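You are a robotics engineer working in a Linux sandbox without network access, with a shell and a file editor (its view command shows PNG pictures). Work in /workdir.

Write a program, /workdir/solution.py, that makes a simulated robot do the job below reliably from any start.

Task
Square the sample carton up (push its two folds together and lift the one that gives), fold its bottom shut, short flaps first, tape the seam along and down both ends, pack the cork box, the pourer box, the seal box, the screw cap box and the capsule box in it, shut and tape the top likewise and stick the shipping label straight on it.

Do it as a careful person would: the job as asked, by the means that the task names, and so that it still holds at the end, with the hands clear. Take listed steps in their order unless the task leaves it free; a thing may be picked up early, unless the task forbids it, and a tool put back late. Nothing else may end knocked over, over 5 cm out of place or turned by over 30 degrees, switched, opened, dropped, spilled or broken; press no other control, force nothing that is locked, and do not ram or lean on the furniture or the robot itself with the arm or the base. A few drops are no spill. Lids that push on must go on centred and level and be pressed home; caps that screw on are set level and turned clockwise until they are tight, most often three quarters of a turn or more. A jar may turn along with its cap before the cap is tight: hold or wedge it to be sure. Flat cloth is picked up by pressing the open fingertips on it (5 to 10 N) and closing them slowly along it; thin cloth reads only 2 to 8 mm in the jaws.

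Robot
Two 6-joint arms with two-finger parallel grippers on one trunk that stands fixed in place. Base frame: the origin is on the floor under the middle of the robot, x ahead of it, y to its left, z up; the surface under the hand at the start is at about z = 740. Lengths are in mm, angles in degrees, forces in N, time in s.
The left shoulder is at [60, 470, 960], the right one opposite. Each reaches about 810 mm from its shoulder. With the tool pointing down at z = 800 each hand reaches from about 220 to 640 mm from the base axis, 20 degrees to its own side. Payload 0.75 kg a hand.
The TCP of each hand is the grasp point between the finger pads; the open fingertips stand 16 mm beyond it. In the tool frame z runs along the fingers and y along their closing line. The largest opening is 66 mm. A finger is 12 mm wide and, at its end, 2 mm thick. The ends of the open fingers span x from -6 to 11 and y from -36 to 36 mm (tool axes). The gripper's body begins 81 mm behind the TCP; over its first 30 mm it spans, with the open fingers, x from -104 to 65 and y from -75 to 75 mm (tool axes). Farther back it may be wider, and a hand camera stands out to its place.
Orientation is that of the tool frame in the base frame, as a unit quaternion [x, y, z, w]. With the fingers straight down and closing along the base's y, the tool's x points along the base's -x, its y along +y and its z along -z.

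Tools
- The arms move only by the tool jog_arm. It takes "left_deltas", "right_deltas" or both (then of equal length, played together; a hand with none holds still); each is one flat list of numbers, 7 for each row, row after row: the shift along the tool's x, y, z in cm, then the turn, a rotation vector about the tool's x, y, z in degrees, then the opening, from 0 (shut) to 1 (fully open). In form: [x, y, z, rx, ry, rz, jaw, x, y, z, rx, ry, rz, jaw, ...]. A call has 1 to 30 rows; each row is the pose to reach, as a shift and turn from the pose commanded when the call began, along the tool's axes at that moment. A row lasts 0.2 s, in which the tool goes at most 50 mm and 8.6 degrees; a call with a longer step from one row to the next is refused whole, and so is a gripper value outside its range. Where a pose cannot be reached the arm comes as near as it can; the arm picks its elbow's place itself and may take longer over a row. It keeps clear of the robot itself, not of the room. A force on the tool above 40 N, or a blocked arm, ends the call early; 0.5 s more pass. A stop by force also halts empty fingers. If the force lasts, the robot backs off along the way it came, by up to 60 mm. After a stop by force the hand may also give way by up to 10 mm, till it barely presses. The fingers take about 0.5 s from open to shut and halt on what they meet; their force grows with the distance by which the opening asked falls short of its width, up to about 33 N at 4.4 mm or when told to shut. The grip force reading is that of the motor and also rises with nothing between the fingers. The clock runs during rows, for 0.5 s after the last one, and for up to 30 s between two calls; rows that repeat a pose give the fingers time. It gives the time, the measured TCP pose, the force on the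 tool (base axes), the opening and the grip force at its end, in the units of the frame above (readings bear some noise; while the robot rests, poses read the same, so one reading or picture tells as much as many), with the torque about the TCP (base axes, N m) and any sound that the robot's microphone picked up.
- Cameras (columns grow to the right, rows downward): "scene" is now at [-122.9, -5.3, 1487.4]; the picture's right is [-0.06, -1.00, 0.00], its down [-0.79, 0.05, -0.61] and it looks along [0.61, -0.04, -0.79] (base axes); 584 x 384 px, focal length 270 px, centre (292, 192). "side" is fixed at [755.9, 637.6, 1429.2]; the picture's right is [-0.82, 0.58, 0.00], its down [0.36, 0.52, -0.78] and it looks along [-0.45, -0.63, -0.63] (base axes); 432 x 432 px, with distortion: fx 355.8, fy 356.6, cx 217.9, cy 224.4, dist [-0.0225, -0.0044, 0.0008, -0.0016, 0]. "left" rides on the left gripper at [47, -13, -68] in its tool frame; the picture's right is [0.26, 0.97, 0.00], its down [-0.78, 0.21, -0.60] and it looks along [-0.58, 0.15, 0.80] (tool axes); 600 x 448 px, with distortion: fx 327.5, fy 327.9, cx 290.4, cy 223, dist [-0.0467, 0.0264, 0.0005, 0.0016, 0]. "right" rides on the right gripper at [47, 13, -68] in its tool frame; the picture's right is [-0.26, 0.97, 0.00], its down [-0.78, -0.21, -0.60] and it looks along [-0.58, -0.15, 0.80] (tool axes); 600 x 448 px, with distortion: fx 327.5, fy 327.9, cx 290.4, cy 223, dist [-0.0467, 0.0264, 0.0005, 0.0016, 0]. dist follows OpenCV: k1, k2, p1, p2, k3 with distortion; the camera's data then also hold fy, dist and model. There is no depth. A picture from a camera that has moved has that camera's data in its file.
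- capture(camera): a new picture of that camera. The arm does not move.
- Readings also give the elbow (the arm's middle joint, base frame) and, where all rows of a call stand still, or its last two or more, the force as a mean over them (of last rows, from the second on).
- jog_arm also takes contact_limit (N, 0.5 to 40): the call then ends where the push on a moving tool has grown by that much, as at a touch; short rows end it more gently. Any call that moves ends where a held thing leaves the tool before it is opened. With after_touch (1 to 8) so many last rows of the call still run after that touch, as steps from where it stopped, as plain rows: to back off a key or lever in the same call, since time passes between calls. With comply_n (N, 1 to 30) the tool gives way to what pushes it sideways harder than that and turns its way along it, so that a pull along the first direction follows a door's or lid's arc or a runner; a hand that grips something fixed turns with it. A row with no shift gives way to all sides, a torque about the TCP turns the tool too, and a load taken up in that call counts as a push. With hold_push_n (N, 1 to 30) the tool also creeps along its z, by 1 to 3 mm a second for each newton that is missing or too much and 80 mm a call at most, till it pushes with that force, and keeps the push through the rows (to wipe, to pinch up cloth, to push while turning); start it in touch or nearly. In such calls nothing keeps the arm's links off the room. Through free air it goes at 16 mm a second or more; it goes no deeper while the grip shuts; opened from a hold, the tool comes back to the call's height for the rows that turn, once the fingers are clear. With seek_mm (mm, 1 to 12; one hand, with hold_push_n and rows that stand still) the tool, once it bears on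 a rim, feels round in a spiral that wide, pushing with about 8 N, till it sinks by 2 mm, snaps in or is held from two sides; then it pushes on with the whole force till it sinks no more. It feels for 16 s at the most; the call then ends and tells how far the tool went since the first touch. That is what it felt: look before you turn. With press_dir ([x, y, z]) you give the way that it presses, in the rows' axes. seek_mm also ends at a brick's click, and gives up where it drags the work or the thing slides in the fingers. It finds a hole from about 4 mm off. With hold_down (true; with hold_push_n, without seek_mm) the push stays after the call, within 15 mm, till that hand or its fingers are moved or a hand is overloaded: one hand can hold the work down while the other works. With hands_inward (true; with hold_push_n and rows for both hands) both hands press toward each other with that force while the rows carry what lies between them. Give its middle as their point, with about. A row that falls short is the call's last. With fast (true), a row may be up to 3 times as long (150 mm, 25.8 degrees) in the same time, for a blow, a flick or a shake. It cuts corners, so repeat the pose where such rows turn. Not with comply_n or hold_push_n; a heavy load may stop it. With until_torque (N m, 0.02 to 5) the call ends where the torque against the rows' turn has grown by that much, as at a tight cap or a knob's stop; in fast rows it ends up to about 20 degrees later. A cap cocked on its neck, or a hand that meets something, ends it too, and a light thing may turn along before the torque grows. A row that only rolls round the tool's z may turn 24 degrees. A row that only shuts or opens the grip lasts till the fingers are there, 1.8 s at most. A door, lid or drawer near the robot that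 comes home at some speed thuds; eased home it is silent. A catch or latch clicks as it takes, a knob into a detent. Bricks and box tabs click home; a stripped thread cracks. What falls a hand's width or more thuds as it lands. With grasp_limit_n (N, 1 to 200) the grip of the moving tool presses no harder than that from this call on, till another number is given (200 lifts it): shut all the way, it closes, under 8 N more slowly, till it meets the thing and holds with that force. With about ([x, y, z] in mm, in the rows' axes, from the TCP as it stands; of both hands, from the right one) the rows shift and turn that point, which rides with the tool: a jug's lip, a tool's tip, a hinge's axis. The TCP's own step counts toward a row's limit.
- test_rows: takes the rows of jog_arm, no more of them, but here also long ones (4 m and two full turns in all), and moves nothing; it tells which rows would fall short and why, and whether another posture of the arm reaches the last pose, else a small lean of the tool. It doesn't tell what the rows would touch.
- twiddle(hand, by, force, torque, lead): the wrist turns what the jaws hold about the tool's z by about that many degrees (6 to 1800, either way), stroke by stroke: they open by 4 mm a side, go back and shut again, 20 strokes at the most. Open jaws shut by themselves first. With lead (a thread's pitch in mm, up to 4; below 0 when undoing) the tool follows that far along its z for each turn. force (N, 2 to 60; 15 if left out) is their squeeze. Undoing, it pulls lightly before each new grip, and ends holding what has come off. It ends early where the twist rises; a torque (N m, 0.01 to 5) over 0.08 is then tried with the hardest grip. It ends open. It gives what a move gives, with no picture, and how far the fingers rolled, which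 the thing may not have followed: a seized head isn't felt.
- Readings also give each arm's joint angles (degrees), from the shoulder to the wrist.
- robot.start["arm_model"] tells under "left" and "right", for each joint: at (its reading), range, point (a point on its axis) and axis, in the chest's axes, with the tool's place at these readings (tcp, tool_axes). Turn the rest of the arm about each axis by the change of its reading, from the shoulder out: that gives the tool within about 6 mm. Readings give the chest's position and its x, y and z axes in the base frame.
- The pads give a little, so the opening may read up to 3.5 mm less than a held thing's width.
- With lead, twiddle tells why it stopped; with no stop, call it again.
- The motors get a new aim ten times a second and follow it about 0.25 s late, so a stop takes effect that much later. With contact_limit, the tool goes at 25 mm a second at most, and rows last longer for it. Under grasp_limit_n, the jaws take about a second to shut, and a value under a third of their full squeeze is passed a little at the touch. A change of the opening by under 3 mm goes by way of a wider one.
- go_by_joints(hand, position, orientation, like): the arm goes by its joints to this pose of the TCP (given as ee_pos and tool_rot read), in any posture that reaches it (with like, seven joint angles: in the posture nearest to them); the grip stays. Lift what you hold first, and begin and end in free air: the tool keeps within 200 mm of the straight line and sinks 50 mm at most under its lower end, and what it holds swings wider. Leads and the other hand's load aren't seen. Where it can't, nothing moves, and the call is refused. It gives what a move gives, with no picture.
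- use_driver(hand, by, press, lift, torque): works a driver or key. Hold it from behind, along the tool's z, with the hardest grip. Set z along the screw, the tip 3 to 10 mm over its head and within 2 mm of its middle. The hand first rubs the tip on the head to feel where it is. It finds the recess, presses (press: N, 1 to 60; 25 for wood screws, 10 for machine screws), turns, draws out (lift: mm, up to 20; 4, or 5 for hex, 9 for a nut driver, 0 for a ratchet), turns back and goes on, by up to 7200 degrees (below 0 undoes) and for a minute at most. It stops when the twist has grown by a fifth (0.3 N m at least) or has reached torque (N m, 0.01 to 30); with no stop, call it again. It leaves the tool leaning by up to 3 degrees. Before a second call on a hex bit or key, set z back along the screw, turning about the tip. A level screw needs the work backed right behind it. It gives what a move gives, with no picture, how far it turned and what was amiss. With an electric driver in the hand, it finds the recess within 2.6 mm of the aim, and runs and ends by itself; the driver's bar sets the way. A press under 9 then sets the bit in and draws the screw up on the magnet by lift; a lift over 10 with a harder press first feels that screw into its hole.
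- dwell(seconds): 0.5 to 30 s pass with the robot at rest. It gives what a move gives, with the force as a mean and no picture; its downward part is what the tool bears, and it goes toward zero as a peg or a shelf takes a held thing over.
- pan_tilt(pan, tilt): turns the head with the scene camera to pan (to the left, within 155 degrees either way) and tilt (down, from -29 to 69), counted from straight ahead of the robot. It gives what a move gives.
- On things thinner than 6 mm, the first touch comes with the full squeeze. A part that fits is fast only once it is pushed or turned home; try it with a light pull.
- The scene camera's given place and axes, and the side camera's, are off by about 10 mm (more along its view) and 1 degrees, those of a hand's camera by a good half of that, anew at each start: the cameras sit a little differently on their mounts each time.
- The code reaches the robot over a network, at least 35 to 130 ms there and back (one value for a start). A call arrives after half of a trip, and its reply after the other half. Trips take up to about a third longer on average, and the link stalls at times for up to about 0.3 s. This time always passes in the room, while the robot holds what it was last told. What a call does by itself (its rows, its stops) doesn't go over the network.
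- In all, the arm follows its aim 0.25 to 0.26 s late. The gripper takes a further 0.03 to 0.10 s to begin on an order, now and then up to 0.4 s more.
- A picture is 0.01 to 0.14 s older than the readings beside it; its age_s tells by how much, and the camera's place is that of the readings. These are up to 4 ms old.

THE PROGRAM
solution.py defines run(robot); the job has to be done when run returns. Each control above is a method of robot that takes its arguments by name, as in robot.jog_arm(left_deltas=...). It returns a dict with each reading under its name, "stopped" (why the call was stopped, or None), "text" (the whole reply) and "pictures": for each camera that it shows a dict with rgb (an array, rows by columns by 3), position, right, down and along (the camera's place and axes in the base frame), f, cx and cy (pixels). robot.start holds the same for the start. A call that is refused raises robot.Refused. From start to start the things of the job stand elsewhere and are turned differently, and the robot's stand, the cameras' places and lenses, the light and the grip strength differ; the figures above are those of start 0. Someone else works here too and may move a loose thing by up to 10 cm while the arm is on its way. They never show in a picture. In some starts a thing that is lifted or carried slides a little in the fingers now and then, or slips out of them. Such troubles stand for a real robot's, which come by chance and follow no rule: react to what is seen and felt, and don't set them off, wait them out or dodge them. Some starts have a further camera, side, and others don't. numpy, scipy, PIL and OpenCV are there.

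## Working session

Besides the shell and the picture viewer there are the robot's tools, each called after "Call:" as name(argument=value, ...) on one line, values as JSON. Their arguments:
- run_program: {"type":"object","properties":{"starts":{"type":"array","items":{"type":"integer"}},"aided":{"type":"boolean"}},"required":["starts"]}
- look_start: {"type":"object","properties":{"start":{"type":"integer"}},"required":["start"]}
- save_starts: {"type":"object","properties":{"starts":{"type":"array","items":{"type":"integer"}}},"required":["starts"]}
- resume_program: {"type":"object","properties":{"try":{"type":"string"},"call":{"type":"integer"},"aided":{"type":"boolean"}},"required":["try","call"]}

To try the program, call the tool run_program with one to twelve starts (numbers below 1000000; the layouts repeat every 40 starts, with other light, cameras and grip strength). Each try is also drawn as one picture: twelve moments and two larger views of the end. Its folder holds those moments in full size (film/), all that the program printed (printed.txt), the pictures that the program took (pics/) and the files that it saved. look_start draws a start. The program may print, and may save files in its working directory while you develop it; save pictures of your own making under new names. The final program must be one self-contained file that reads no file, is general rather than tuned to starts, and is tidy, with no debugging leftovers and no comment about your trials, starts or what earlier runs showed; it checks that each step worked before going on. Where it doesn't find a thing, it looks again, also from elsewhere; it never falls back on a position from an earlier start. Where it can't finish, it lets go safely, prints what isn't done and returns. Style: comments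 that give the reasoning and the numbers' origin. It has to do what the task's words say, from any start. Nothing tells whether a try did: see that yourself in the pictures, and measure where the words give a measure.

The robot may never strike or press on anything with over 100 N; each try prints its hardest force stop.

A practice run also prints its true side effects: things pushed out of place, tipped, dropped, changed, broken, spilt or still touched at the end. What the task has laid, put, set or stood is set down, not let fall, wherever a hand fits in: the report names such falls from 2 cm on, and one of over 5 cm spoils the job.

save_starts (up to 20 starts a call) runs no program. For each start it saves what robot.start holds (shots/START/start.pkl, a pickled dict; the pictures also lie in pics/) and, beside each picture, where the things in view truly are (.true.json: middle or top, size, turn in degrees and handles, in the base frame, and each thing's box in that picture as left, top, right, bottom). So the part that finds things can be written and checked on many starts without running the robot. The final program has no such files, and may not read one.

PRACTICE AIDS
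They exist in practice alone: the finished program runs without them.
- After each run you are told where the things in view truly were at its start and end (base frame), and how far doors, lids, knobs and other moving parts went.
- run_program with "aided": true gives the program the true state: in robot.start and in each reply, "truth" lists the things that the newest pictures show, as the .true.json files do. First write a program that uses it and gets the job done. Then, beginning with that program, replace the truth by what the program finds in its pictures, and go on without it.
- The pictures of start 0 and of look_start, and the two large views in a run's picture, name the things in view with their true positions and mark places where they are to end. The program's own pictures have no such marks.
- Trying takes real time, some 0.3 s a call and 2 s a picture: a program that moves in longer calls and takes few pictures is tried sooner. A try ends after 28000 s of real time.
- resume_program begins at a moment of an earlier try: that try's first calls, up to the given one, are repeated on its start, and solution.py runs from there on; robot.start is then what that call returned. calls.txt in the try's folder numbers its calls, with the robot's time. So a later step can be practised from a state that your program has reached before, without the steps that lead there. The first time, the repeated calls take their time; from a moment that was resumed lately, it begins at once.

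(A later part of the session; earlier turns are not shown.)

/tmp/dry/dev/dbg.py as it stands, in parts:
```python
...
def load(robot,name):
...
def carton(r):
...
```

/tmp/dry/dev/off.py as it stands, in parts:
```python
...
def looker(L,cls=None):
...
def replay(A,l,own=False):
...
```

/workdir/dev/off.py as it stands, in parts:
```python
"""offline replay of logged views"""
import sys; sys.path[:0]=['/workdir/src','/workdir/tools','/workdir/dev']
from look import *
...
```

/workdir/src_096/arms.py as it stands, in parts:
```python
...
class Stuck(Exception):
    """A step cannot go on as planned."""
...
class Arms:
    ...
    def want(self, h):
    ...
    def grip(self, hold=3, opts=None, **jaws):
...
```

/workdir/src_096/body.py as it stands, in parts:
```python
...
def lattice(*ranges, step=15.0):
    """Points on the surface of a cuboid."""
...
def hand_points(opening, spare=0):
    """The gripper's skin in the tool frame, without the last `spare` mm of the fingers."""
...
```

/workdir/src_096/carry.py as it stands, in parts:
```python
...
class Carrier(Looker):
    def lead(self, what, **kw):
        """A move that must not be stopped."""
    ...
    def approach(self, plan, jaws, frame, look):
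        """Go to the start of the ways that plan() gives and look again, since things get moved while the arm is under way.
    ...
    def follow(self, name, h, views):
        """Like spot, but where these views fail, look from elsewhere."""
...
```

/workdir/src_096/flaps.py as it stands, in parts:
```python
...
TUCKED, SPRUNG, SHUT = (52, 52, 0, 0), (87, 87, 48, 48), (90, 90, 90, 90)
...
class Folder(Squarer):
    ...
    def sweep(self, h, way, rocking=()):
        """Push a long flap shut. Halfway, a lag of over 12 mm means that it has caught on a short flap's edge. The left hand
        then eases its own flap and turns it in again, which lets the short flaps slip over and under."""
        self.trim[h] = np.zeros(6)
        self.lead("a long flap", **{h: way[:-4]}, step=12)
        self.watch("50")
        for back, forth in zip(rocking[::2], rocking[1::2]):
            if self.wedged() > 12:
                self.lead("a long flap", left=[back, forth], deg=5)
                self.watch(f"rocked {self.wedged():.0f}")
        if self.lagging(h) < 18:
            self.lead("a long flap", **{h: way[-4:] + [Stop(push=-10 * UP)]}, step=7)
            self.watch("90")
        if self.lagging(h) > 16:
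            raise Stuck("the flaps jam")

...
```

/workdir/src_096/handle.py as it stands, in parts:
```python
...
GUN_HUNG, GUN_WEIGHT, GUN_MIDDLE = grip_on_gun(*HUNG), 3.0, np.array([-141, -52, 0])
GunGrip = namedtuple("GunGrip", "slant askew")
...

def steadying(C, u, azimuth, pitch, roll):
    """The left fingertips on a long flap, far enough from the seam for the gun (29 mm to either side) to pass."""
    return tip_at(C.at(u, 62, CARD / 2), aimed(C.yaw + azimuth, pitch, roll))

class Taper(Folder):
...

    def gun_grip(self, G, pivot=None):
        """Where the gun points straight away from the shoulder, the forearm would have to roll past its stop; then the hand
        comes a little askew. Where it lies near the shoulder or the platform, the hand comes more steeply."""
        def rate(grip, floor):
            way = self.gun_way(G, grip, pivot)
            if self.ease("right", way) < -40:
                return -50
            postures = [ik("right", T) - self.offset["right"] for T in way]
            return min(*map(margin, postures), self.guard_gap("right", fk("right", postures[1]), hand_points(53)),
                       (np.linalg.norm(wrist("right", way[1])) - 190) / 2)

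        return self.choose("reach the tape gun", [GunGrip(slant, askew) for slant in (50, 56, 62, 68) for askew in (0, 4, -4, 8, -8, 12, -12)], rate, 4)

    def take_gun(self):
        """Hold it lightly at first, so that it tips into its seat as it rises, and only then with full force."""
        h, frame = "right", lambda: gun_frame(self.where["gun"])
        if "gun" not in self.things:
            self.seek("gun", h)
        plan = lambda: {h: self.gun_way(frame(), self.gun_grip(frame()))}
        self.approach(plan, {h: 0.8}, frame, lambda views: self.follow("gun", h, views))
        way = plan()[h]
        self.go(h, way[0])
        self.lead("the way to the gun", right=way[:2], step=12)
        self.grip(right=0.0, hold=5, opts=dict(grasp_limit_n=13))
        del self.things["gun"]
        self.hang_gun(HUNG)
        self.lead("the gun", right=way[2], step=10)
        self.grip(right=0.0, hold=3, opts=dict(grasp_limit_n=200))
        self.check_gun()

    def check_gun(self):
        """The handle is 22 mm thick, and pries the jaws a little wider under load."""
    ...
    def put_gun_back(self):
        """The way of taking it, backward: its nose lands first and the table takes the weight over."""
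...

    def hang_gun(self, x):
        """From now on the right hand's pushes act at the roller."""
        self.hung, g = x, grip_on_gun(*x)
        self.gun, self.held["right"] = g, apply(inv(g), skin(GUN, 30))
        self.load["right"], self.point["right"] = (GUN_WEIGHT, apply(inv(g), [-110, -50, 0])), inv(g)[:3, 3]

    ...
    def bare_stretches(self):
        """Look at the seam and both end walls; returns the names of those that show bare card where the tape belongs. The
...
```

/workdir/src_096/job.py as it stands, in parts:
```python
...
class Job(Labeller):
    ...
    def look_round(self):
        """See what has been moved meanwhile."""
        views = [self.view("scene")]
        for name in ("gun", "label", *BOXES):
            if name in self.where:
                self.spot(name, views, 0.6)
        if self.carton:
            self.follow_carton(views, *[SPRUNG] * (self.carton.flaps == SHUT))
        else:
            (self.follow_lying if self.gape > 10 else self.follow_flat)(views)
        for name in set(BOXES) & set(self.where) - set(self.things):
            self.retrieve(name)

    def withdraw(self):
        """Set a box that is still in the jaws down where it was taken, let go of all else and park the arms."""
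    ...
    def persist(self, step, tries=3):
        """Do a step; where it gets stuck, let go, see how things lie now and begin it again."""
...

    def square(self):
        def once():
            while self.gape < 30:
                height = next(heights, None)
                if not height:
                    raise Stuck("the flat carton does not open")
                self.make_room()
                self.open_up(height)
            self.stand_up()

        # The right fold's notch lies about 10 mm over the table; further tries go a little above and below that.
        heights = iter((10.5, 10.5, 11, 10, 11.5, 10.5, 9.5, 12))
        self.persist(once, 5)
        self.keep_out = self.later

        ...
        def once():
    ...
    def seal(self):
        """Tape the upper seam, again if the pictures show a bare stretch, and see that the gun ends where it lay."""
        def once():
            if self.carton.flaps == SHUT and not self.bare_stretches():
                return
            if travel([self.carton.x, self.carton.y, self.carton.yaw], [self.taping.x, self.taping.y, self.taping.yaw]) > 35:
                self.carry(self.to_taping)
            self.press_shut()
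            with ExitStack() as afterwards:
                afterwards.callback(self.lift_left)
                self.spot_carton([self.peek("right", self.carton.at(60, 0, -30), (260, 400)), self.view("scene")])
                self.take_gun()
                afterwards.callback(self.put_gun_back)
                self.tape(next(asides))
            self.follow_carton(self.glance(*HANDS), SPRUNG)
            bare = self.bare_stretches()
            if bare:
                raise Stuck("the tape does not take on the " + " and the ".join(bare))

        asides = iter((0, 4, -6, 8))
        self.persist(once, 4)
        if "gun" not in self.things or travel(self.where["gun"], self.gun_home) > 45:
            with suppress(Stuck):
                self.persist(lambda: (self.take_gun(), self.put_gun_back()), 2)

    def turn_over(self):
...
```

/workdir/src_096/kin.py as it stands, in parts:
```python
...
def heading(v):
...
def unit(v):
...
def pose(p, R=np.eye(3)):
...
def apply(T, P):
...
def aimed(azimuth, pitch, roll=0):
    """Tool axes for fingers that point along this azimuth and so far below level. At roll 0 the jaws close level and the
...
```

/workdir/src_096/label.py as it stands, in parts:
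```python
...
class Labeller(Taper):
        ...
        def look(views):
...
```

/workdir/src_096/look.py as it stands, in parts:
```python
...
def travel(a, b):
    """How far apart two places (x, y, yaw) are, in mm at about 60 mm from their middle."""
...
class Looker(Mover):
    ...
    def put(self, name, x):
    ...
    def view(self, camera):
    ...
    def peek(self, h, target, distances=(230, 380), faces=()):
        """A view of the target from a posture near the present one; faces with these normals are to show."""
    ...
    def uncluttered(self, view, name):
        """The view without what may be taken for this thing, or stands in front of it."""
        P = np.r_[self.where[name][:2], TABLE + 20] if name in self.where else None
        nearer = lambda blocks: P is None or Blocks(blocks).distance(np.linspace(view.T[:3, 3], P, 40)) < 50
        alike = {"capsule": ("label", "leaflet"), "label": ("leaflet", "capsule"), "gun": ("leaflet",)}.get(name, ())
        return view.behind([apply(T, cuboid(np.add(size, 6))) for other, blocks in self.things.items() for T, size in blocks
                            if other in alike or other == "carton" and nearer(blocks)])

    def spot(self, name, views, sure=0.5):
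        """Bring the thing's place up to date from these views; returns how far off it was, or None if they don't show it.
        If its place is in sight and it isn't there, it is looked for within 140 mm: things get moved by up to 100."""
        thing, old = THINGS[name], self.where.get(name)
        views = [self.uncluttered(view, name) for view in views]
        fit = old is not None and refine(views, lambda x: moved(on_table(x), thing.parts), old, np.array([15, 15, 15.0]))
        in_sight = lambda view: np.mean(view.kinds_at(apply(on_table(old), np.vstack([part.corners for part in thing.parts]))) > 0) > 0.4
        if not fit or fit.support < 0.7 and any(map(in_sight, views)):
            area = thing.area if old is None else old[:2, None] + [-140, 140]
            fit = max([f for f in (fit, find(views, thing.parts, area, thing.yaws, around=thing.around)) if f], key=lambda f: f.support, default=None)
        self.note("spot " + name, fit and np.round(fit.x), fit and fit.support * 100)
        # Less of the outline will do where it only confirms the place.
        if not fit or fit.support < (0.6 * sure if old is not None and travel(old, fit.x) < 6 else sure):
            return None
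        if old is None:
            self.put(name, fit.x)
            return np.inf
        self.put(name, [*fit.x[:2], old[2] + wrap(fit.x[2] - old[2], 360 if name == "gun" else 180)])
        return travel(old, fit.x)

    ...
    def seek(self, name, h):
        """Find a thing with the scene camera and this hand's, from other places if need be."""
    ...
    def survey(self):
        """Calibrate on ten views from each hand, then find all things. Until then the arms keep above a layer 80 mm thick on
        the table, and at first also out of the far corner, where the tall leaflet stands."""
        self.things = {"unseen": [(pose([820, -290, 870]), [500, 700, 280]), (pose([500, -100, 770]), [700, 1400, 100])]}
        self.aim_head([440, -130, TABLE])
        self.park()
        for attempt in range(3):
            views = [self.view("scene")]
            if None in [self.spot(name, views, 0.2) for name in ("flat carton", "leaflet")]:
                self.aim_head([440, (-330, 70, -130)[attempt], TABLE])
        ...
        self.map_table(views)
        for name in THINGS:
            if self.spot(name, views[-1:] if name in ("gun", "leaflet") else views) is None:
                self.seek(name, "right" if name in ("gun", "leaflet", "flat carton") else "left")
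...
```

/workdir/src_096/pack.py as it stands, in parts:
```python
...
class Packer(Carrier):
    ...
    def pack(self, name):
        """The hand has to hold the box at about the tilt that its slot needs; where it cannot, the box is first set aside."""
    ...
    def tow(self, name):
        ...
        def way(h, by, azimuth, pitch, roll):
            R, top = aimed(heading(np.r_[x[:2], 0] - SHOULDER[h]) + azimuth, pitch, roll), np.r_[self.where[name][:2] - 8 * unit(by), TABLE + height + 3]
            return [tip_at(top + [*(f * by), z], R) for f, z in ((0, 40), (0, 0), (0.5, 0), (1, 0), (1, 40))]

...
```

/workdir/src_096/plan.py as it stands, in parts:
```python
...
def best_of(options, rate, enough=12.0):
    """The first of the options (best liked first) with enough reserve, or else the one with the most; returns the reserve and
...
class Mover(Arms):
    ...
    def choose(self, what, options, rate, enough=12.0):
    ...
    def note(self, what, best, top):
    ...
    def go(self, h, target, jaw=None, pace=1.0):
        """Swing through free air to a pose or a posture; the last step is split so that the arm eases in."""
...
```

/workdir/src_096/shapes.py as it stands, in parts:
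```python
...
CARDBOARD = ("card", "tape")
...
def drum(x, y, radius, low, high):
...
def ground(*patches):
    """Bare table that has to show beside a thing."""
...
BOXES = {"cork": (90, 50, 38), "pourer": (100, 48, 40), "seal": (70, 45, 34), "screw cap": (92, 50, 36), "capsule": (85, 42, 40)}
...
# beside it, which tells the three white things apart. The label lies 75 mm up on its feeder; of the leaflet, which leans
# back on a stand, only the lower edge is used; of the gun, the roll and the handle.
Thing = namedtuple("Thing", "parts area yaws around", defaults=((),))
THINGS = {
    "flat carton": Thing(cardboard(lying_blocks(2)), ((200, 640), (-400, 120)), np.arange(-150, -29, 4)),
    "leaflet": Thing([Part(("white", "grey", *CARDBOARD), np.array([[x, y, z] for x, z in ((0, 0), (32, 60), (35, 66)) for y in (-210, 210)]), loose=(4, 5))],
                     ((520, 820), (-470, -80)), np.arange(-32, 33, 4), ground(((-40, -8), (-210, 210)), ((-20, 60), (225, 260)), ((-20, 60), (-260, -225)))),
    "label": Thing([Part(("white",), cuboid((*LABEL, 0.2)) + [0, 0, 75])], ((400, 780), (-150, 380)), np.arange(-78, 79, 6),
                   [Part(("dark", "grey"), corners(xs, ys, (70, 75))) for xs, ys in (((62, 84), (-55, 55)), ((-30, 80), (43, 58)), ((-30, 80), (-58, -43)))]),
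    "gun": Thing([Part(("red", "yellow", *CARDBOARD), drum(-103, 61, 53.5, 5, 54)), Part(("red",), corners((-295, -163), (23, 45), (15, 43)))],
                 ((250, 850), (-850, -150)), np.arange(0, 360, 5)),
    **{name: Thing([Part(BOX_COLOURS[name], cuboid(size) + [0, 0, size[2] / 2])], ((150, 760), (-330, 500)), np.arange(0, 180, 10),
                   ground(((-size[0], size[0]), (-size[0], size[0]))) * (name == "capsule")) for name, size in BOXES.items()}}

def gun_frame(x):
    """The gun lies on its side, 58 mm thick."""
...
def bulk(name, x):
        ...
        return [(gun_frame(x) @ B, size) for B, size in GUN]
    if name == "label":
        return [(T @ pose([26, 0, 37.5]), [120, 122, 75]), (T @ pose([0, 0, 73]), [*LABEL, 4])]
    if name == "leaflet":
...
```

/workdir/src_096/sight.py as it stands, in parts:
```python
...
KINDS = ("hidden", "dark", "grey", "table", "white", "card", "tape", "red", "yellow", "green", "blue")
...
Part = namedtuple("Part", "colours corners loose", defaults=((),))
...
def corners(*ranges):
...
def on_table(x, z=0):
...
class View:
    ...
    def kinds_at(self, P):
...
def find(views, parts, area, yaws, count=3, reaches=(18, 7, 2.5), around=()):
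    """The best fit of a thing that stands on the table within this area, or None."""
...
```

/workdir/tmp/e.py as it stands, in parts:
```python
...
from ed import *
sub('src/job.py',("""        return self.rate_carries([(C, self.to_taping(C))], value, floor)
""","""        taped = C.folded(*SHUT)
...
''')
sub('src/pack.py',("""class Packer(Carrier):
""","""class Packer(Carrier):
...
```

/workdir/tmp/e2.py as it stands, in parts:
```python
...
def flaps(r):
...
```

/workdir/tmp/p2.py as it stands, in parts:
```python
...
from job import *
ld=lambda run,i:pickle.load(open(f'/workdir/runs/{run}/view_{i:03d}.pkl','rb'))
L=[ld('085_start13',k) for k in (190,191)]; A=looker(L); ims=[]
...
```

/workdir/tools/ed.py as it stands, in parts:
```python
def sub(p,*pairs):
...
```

View /workdir/tmp/a.png

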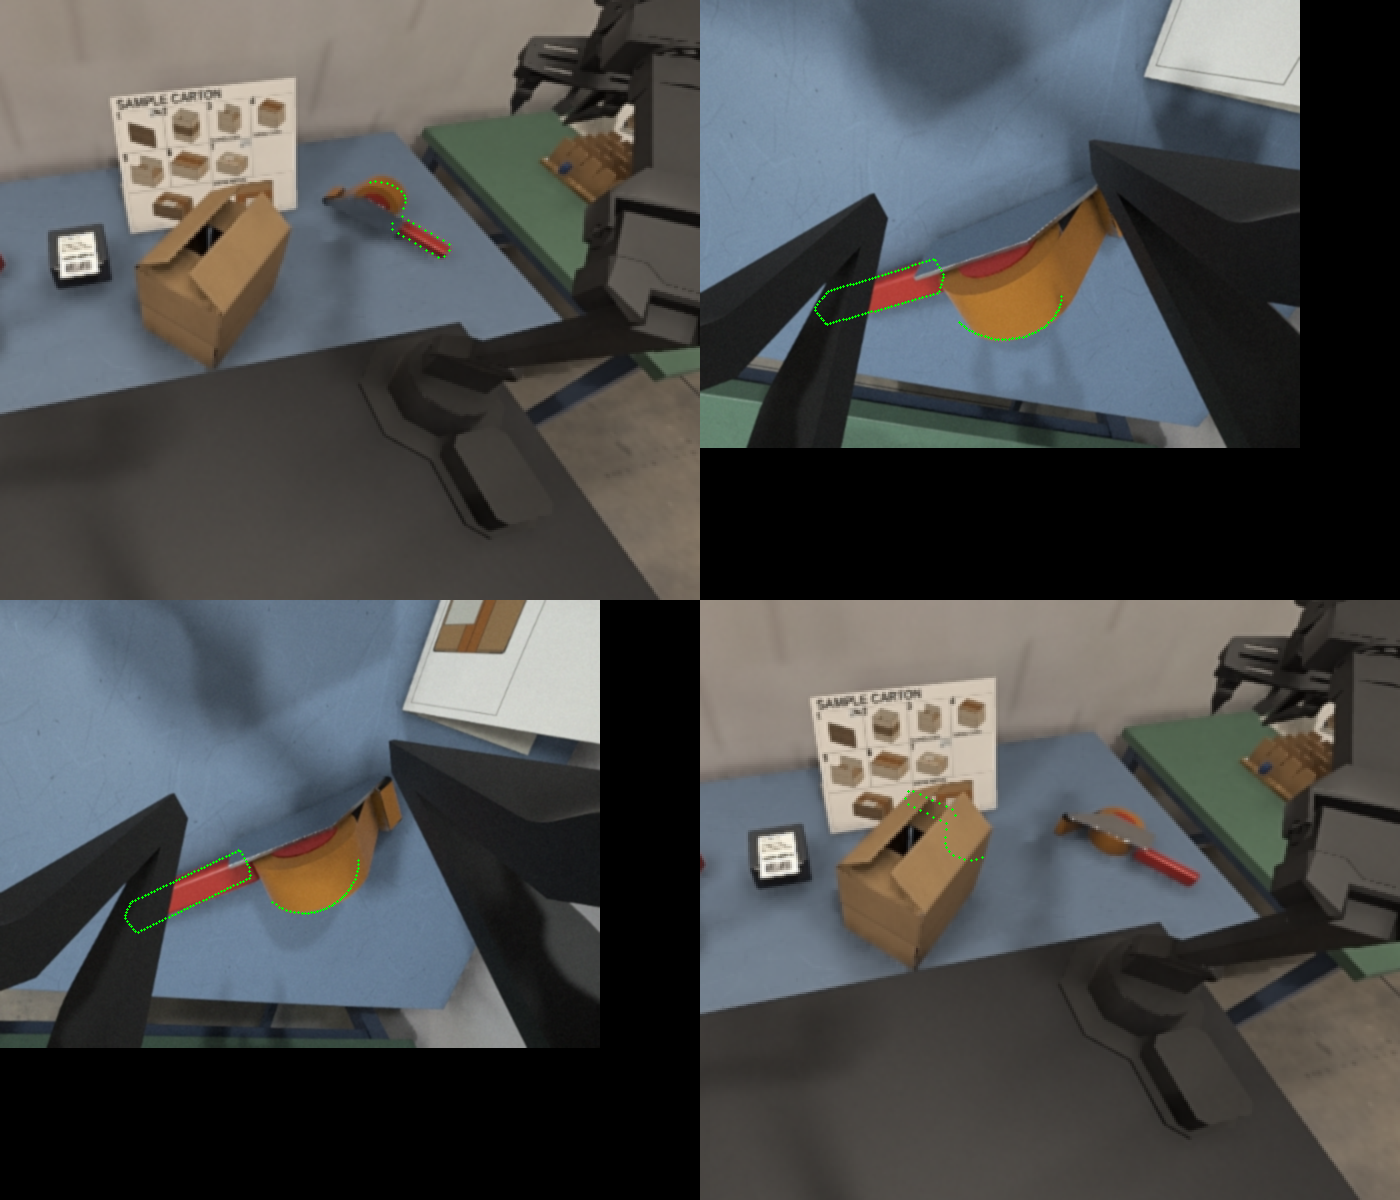

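```bash
cd /workdir && export OMP_NUM_THREADS=1 OPENBLAS_NUM_THREADS=1; cat > tmp/p1.py <<'E'
import sys; sys.path.insert(0,'/workdir/tools')
from ed import *
sub('src/shapes.py',('''                 ((250, 850), (-850, -150)), np.arange(0, 360, 5)),
''','''                 ((250, 850), (-850, -150)), np.arange(0, 360, 5)),
    "gun handle": Thing([Part(("red",), corners((-20, 112), (-12, 12), (17, 45)))], ((170, 750), (-900, -50)), np.arange(0, 360, 6),
                        [Part(("red", "yellow", *CARDBOARD), corners((140, 200), (-35, 35), (10, 45))),
                         *ground(((-70, -45), (-25, 25)), ((-20, 70), (50, 65)), ((-20, 70), (-65, -50)))]),
'''),('''back on a stand, only the lower edge is used; of the gun, the roll and the handle.
''','''back on a stand, only the lower edge is used; of the gun, the roll and the handle. The handle alone, counted from 20 mm
# before its end, is all that shows alike on whichever side the gun lies.
'''),('''    if name == "label":
''','''    if name == "gun handle":
        return [(T @ pose([46, 0, 25]), [132, 30, 50]), (T @ pose([205, 0, 50]), [190, 160, 100])]
    if name == "label":
'''))
sub('src/look.py',('360 if name == "gun" else 180','360 if "gun" in name else 180'),('"gun": ("leaflet",)}','"gun": ("leaflet",), "gun handle": ("leaflet", "cork")}'),
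('''        for name in THINGS:
            if self.spot(name, views[-1:]''','''        for name in ("flat carton", "leaflet", "label", "gun", *BOXES):
            if self.spot(name, views[-1:]'''))
sub('src/handle.py',('''        if "gun" not in self.things:
            self.seek("gun", h)
        plan =''','''        if "gun" not in self.things:
            raise Stuck("the tape gun does not lie ready")
        plan ='''),
('''    def gun_grip(self, G, pivot=None):
        """Where the gun points straight away from the shoulder, the forearm would have to roll past its stop; then the hand
        comes a little askew. Where it lies near the shoulder or the platform, the hand comes more steeply."""
''','''    def gun_grips(self, G, pivot=None):
        """The grips, and their rating. Where the gun points straight away from the shoulder, the forearm would have to roll past
        its stop; then the hand comes a little askew. Near the shoulder or the platform it comes more steeply."""
'''),('''        return self.choose("reach the tape gun", [GunGrip(slant, askew) for slant in (50, 56, 62, 68) for askew in (0, 4, -4, 8, -8, 12, -12)], rate, 4)
''','''        return [GunGrip(slant, askew) for slant in (50, 56, 62, 68) for askew in (0, 4, -4, 8, -8, 12, -12)], rate

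    def gun_grip(self, G, pivot=None):
        return self.choose("reach the tape gun", *self.gun_grips(G, pivot), 4)
'''),
('''    def hang_gun(self, x):
''','''    def hub_shows(self):
        """Whether the gun whose handle was found lies on its steel plate, which would else hide most of the roll's red hub."""
        H = on_table(self.where["gun handle"])
        views = [self.peek("right", apply(H, [150, 0, 40]), (240, 400), [0.65 * UP]), self.view("scene")]
        self.where["gun"] = np.r_[apply(H, [275, -34, 0])[:2], heading(H[:3, 0])]
        if self.spot("gun", views, 0.6) is None:
            return False
        hub = apply(on_table(self.where["gun"]), np.vstack([drum(-103, 61, radius, 54, 54) for radius in (12, 26)]))
        kinds = np.concatenate([view.kinds_at(hub) for view in views])
        self.note("hub", np.mean(kinds[kinds > 0] == KINDS.index("red")), None)
        return np.count_nonzero(kinds == KINDS.index("red")) > 0.75 * np.count_nonzero(kinds)

    def relay_gun(self, flip):
        """Held by the very end of its handle, the gun swings freely in the jaws. It is lifted till it hangs straight down and
        laid down in its place, nose first; if the hand rolls half round meanwhile, it comes to lie on its other side."""
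        h, room, chosen = "right", self.room(["gun handle"]), {}
        lifting = lambda roll, tilt: [over_handle(self.where["gun handle"], 0, z, roll, t) for z, t in ((115, tilt), (27, tilt), (180, tilt / 2), (340, 0))]

        def laying(roll, ahead, high, low):
            # The hand goes back in an arc about the nose, until the gun is flat enough for its nose to slide forward.
            arc = ((150, 340, 0), (205, 315, high), (150, 285, high), (80, 255, high), (30, 205, (high + low) / 2), (0, 145, low), (0, 30, low), (0, 115, low))
            return [over_handle(handle_of(self.gun_home), ahead + d, z, roll + 180 * flip, tilt) for d, z, tilt in arc]

        def plan():
            rate = lambda way, floor: self.rate(h, way, hand_points(66), room, floor)
            ups = {roll: best_of([lifting(roll, tilt) for tilt in (0, 20, -20, 35)], rate, 8) for roll in (0, 180)}
            downs = {roll: best_of([laying(roll, *style) for style in product((0, -50, 40, -100), (25, 40), (0, 15, -15))], rate, 8) for roll in (0, 180)}
            roll = self.choose("lay the tape gun back", (0, 180), lambda roll, floor: min(ups[roll][0], downs[roll][0]), 8)
            chosen["down"] = downs[roll][1]
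            return {h: ups[roll][1]}

        up = self.approach(plan, {h: 1.0}, lambda: on_table(self.where["gun handle"]), lambda views: self.follow("gun handle", h, views))[h]
        self.lead("the way to the gun", right=up[:2], step=12)
        self.grip(right=0.0, hold=5, opts=dict(grasp_limit_n=20))
        self.check_gun()
        del self.things["gun handle"]
        self.load[h] = (GUN_WEIGHT, np.zeros(3))
        self.lead("the gun", right=up[2:], step=12)
        self.held[h] = lattice((-40, 40), (-85, 85), (30, 285), step=45)
        self.go(h, chosen["down"][0], pace=0.5)
        self.held[h] = np.zeros((0, 3))
        self.lead("the gun", right=chosen["down"][1:3], step=12, deg=4)
        self.load[h] = (GUN_WEIGHT / 2, np.zeros(3))
        self.lead("the gun", right=chosen["down"][3:-1], step=10, deg=4)
        self.load[h] = None
        self.grip(right=1.0, opts=dict(grasp_limit_n=200))
        self.lead("the gun", right=chosen["down"][-1], step=15)
        self.put("gun handle", [*self.want(h)[:2, 3], self.gun_home[2]])

    def recover_gun(self):
        """Find the gun after it has slipped out of the jaws, and see that it lies as it has to for taking."""
        self.put("gun handle", handle_of(self.gun_home))
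        for _ in range(4):
            self.seek("gun handle", "right")
            right_side_up = self.hub_shows()
            if right_side_up and best_of(*self.gun_grips(gun_frame(self.where["gun"])), 4)[0] > 0:
                del self.things["gun handle"]
                return
            self.things.pop("gun", None)
            self.relay_gun(flip=not right_side_up)
        raise Stuck("the tape gun does not come to lie on its plate")

    def hang_gun(self, x):
'''),
('''def steadying(''','''def handle_of(x):
    """Where the handle of the gun at x lies."""
    return np.r_[apply(gun_frame(x), [-275, -34, 0])[:2], x[2]]

def over_handle(x, ahead, z, roll, tilt):
    """The jaws across the line of the handle at x, pointing down and by `tilt` toward the gun's nose."""
    return pose(apply(on_table(x), [ahead, 0, z]), aimed(x[2], 90 - tilt, roll))

def steadying('''))
sub('src/job.py',('''            if name in self.where:
                self.spot(name, views, 0.6)
''','''            if name in self.things or name in BOXES and name in self.where:
                self.spot(name, views, 0.6)
'''),('''    def square(self):
''','''    def try_to(self, step):
        """Like persist, for a step without which the job may still go on."""
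        try:
            self.persist(step, 2)
        except Stuck as trouble:
            print(f"Going on, although {trouble}.")
            self.withdraw()

    def square(self):
'''),('''        def once():
            if self.carton.flaps == SHUT and not self.bare_stretches():
''','''        def once():
            if "gun" not in self.things:
                self.try_to(self.recover_gun)
            if self.carton.flaps == SHUT and not self.bare_stretches():
'''),('''        asides = iter((0, 4, -6, 8))
        self.persist(once, 4)
        if "gun" not in self.things or travel(self.where["gun"], self.gun_home) > 45:
            with suppress(Stuck):
                self.persist(lambda: (self.take_gun(), self.put_gun_back()), 2)
''','''        def tidy_up():
            if "gun" not in self.things:
                self.recover_gun()
            if travel(self.where["gun"], self.gun_home) > 40:
                self.take_gun()
                self.put_gun_back()

        asides = iter((0, 4, -6, 8, 0))
        self.persist(once, 5)
        self.try_to(tidy_up)
'''))
sub('src/flaps.py',("way[-4:] + [Stop(push=-10 * UP)]","way[-4:] + [Stop(push=-8 * UP)]"))
sub('src/pack.py',('''            R, top = aimed(heading(np.r_[x[:2], 0] - SHOULDER[h]) + azimuth, pitch, roll), np.r_[self.where[name][:2] - 8 * unit(by), TABLE + height + 3]
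''','''            # They press a little short of the box's middle; beside the platform, where they have no room there, near its far side.
            top = np.r_[self.where[name][:2] + ([14, 0] if x[0] < 250 else -8 * unit(by)), TABLE + height + 3]
            R = aimed(heading(np.r_[x[:2], 0] - SHOULDER[h]) + azimuth, pitch, roll)
'''))
E
python tmp/p1.py; grep -n "label" src/label.py | head -40; cat > tmp/k8.py <<'E'
import sys; sys.path[:0]=['/workdir/dev']
from off import *
import job
ld=lambda i,run='096_start110':pickle.load(open(f'/workdir/runs/{run}/view_{i:03d}.pkl','rb'))
A=looker([ld(0)]); th=THINGS['gun handle']
for ids in ([154],[156],[165,166],[167,168],[169,170],[171,172],[179,180],[189,190],[195],[218]):
    V=[]
    for i in ids:
        l=ld(i); V.append(A.uncluttered(replay(A,l,True),'gun handle'))
    tr=[(np.round(t['handles']),t['yaw']) for t in l['truth'] if 'gun' in t['name']]
    t0=time.time(); f=find(V,th.parts,th.area,th.yaws,around=th.around)
    print(ids,[v.camera for v in V],tr,f and (f.x.round(),round(f.support,2),apply(on_table(f.x),[46,0,0]).round()),round(time.time()-t0,1))
E
python tmp/k8.py
```

```text
5:# As the leaflet shows it, the label goes lengthwise on the middle of one long flap.
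7:# How far the fingertips reach onto the label's end that overhangs its feeder.
11:    """Jaws above and below the label's near edge. They tip about its short axis only, so it bends but doesn't twist."""
15:    def label_ways(self, L, skew, roll, pitch):
16:        """The ways to peel the label off its feeder at L and to lay it. Held by one end, its other hangs 87 mm ahead of the
17:        fingertips and 49 below them. That end lands first, and the hand draws back as it sinks, so that the label lies flat."""
24:    def take_label(self):
26:        h, frame, style = "left", lambda: on_table(self.where["label"], 75), {}
31:            style[h] = self.choose("take the label", options, lambda o, floor: min(self.rate(h, way, shape, room, floor) for way, shape in zip(self.label_ways(frame(), *o), shapes)), 7)
32:            return {h: self.label_ways(frame(), *style[h])[0]}
35:            self.follow("label", h, [self.peek(h, frame()[:3, 3], (200, 340), [0.6 * UP]), self.view("scene")])
38:            # From the pinch the hand's camera sees the label edge on. The scene camera only tells whether it has been moved.
39:            seen, off = self.where["label"], self.spot("label", views[:1])
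41:                self.put("label", seen)
48:        self.lead("the way to the label", left=take[:2], step=10)
51:        self.lead("the label", left=take[2:], step=10)
53:        return lambda: self.label_ways(frame(), *style[h])[1]
55:    def stick_label(self, way):
62:        self.lead("the label", left=lay[1:5], step=6)
66:        style = self.choose("press the label", options, lambda o, floor: min(self.ease("right", [tip(-47, 0, *o)]), self.rate(
71:        self.lead("the label", right=press(42), step=8)
72:        self.lead("the label", left=[Stop(jaw=0.15), *lay[5:]], step=8)
75:            self.lead("the label", right=[Stop(push=FREE), shifted(self.want("right"), 8 * UP)] + press(u), step=12)
76:        self.lead("the label", right=[Stop(push=FREE), shifted(self.want("right"), 50 * UP)], step=15)
78:    def label_turn(self):
79:        """By how many degrees the label on the carton is turned from the seam; None if there is none."""
83:        self.note("label", fit.x.round(1), 100 * fit.support)
[154] ['scene'] [(array([[ 285., -639.,  769.]]), 10.0)] (array([ 299., -532.,  325.]), np.float64(0.05), array([ 336., -559.,  740.])) 0.3
[156] ['scene'] [(array([[ 438., -723.,  758.]]), 37.0)] (array([ 397., -734.,   27.]), np.float64(0.75), array([ 438., -713.,  740.])) 0.3
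[165, 166] ['right', 'scene'] [(array([[ 438., -723.,  758.]]), 37.0)] (array([ 418., -725.,   13.]), np.float64(0.1), array([ 463., -715.,  740.])) 0.3
[167, 168] ['right', 'scene'] [] (array([ 394., -734.,   21.]), np.float64(0.39), array([ 437., -718.,  740.])) 0.3
[169, 170] ['right', 'scene'] [] (array([ 401., -745.,   34.]), np.float64(0.61), array([ 439., -719.,  740.])) 0.3
[171, 172] ['right', 'scene'] [] (array([ 402., -742.,   17.]), np.float64(0.28), array([ 446., -729.,  740.])) 0.3
[179, 180] ['right', 'scene'] [] (array([ 740., -610.,  198.]), np.float64(0.0), array([ 696., -624.,  740.])) 0.3
[189, 190] ['scene', 'right'] [(array([[ 342., -782.,  761.]]), 50.0)] (array([ 503., -596.,  256.]), np.float64(0.01), array([ 492., -641.,  740.])) 0.3
[195] ['scene'] [(array([[ 337., -771.,  761.]]), 39.0)] (array([ 302., -795.,   43.]), np.float64(0.88), array([ 336., -764.,  740.])) 0.2
[218] ['scene'] [(array([[ 296., -725.,  761.]]), 7.0)] (array([ 248., -723.,    5.]), np.float64(0.9), array([ 293., -719.,  740.])) 0.2
```

```bash
cd /workdir && ls && wc -l src/*.py && cat dev/stub.py && tail -5 tmp/dry1.txt; ps aux | grep d1.py | head
```

```text
ck
dev
final_089.py
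pics
runs
shots
solution.py
src
src_087
src_090
src_096
start0
tmp
tools
   171 src/arms.py
   109 src/body.py
   125 src/carry.py
   189 src/flaps.py
   290 src/handle.py
   246 src/job.py
   137 src/kin.py
    84 src/label.py
   257 src/look.py
   239 src/pack.py
   153 src/plan.py
    69 src/shapes.py
   217 src/sight.py
   222 src/square.py
  2508 total
import sys; sys.path.insert(0,'/workdir/dev')
from dbg4 import *
def run(robot): stages(robot,watching=('all',))
100 25s 184 T [370,-190,-49]:10 B [360,-130,-90]:17 P [355,-40,-77,1]:7 F [394,-23,-91]:14 S [420,400,90]:14 [500,400,0]:9 D 0 
101 26s 168 T [370,-200,-49]:6 B [360,-130,-90]:18 P [355,-40,-77,1]:5 F [460,-60,-100]:16 S [400,400,30]:11 [300,440,60]:11 [460,340,30]:10 D 0 
102 32s 104 T [400,-190,-49]:3 B [405,-130,-90]:15 P [355,-40,-77,1]:7 F [460,-100,-80]:14 S [360,380,60]:12 [440,380,330]:8 [400,400,0]:16 D 0 
103 27s 199 T [385,-190,-49]:10 B [360,-130,-90]:14 P [355,-40,-77,1]:8 F [340,-140,-90]:12 S [460,400,270]:8 [280,380,30]:10 D 0 
104 27s 160 T [385,-200,-52]:9 B [360,-130,-90]:17 P [355,-40,-77,1]:9 F [400,-80,-80]:14 S [340,420,60]:12 [460,440,120]:10 D 0 
agent    16794  0.0  0.0   4320  2660 ?        S    09:17   0:00 grep d1.py
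```

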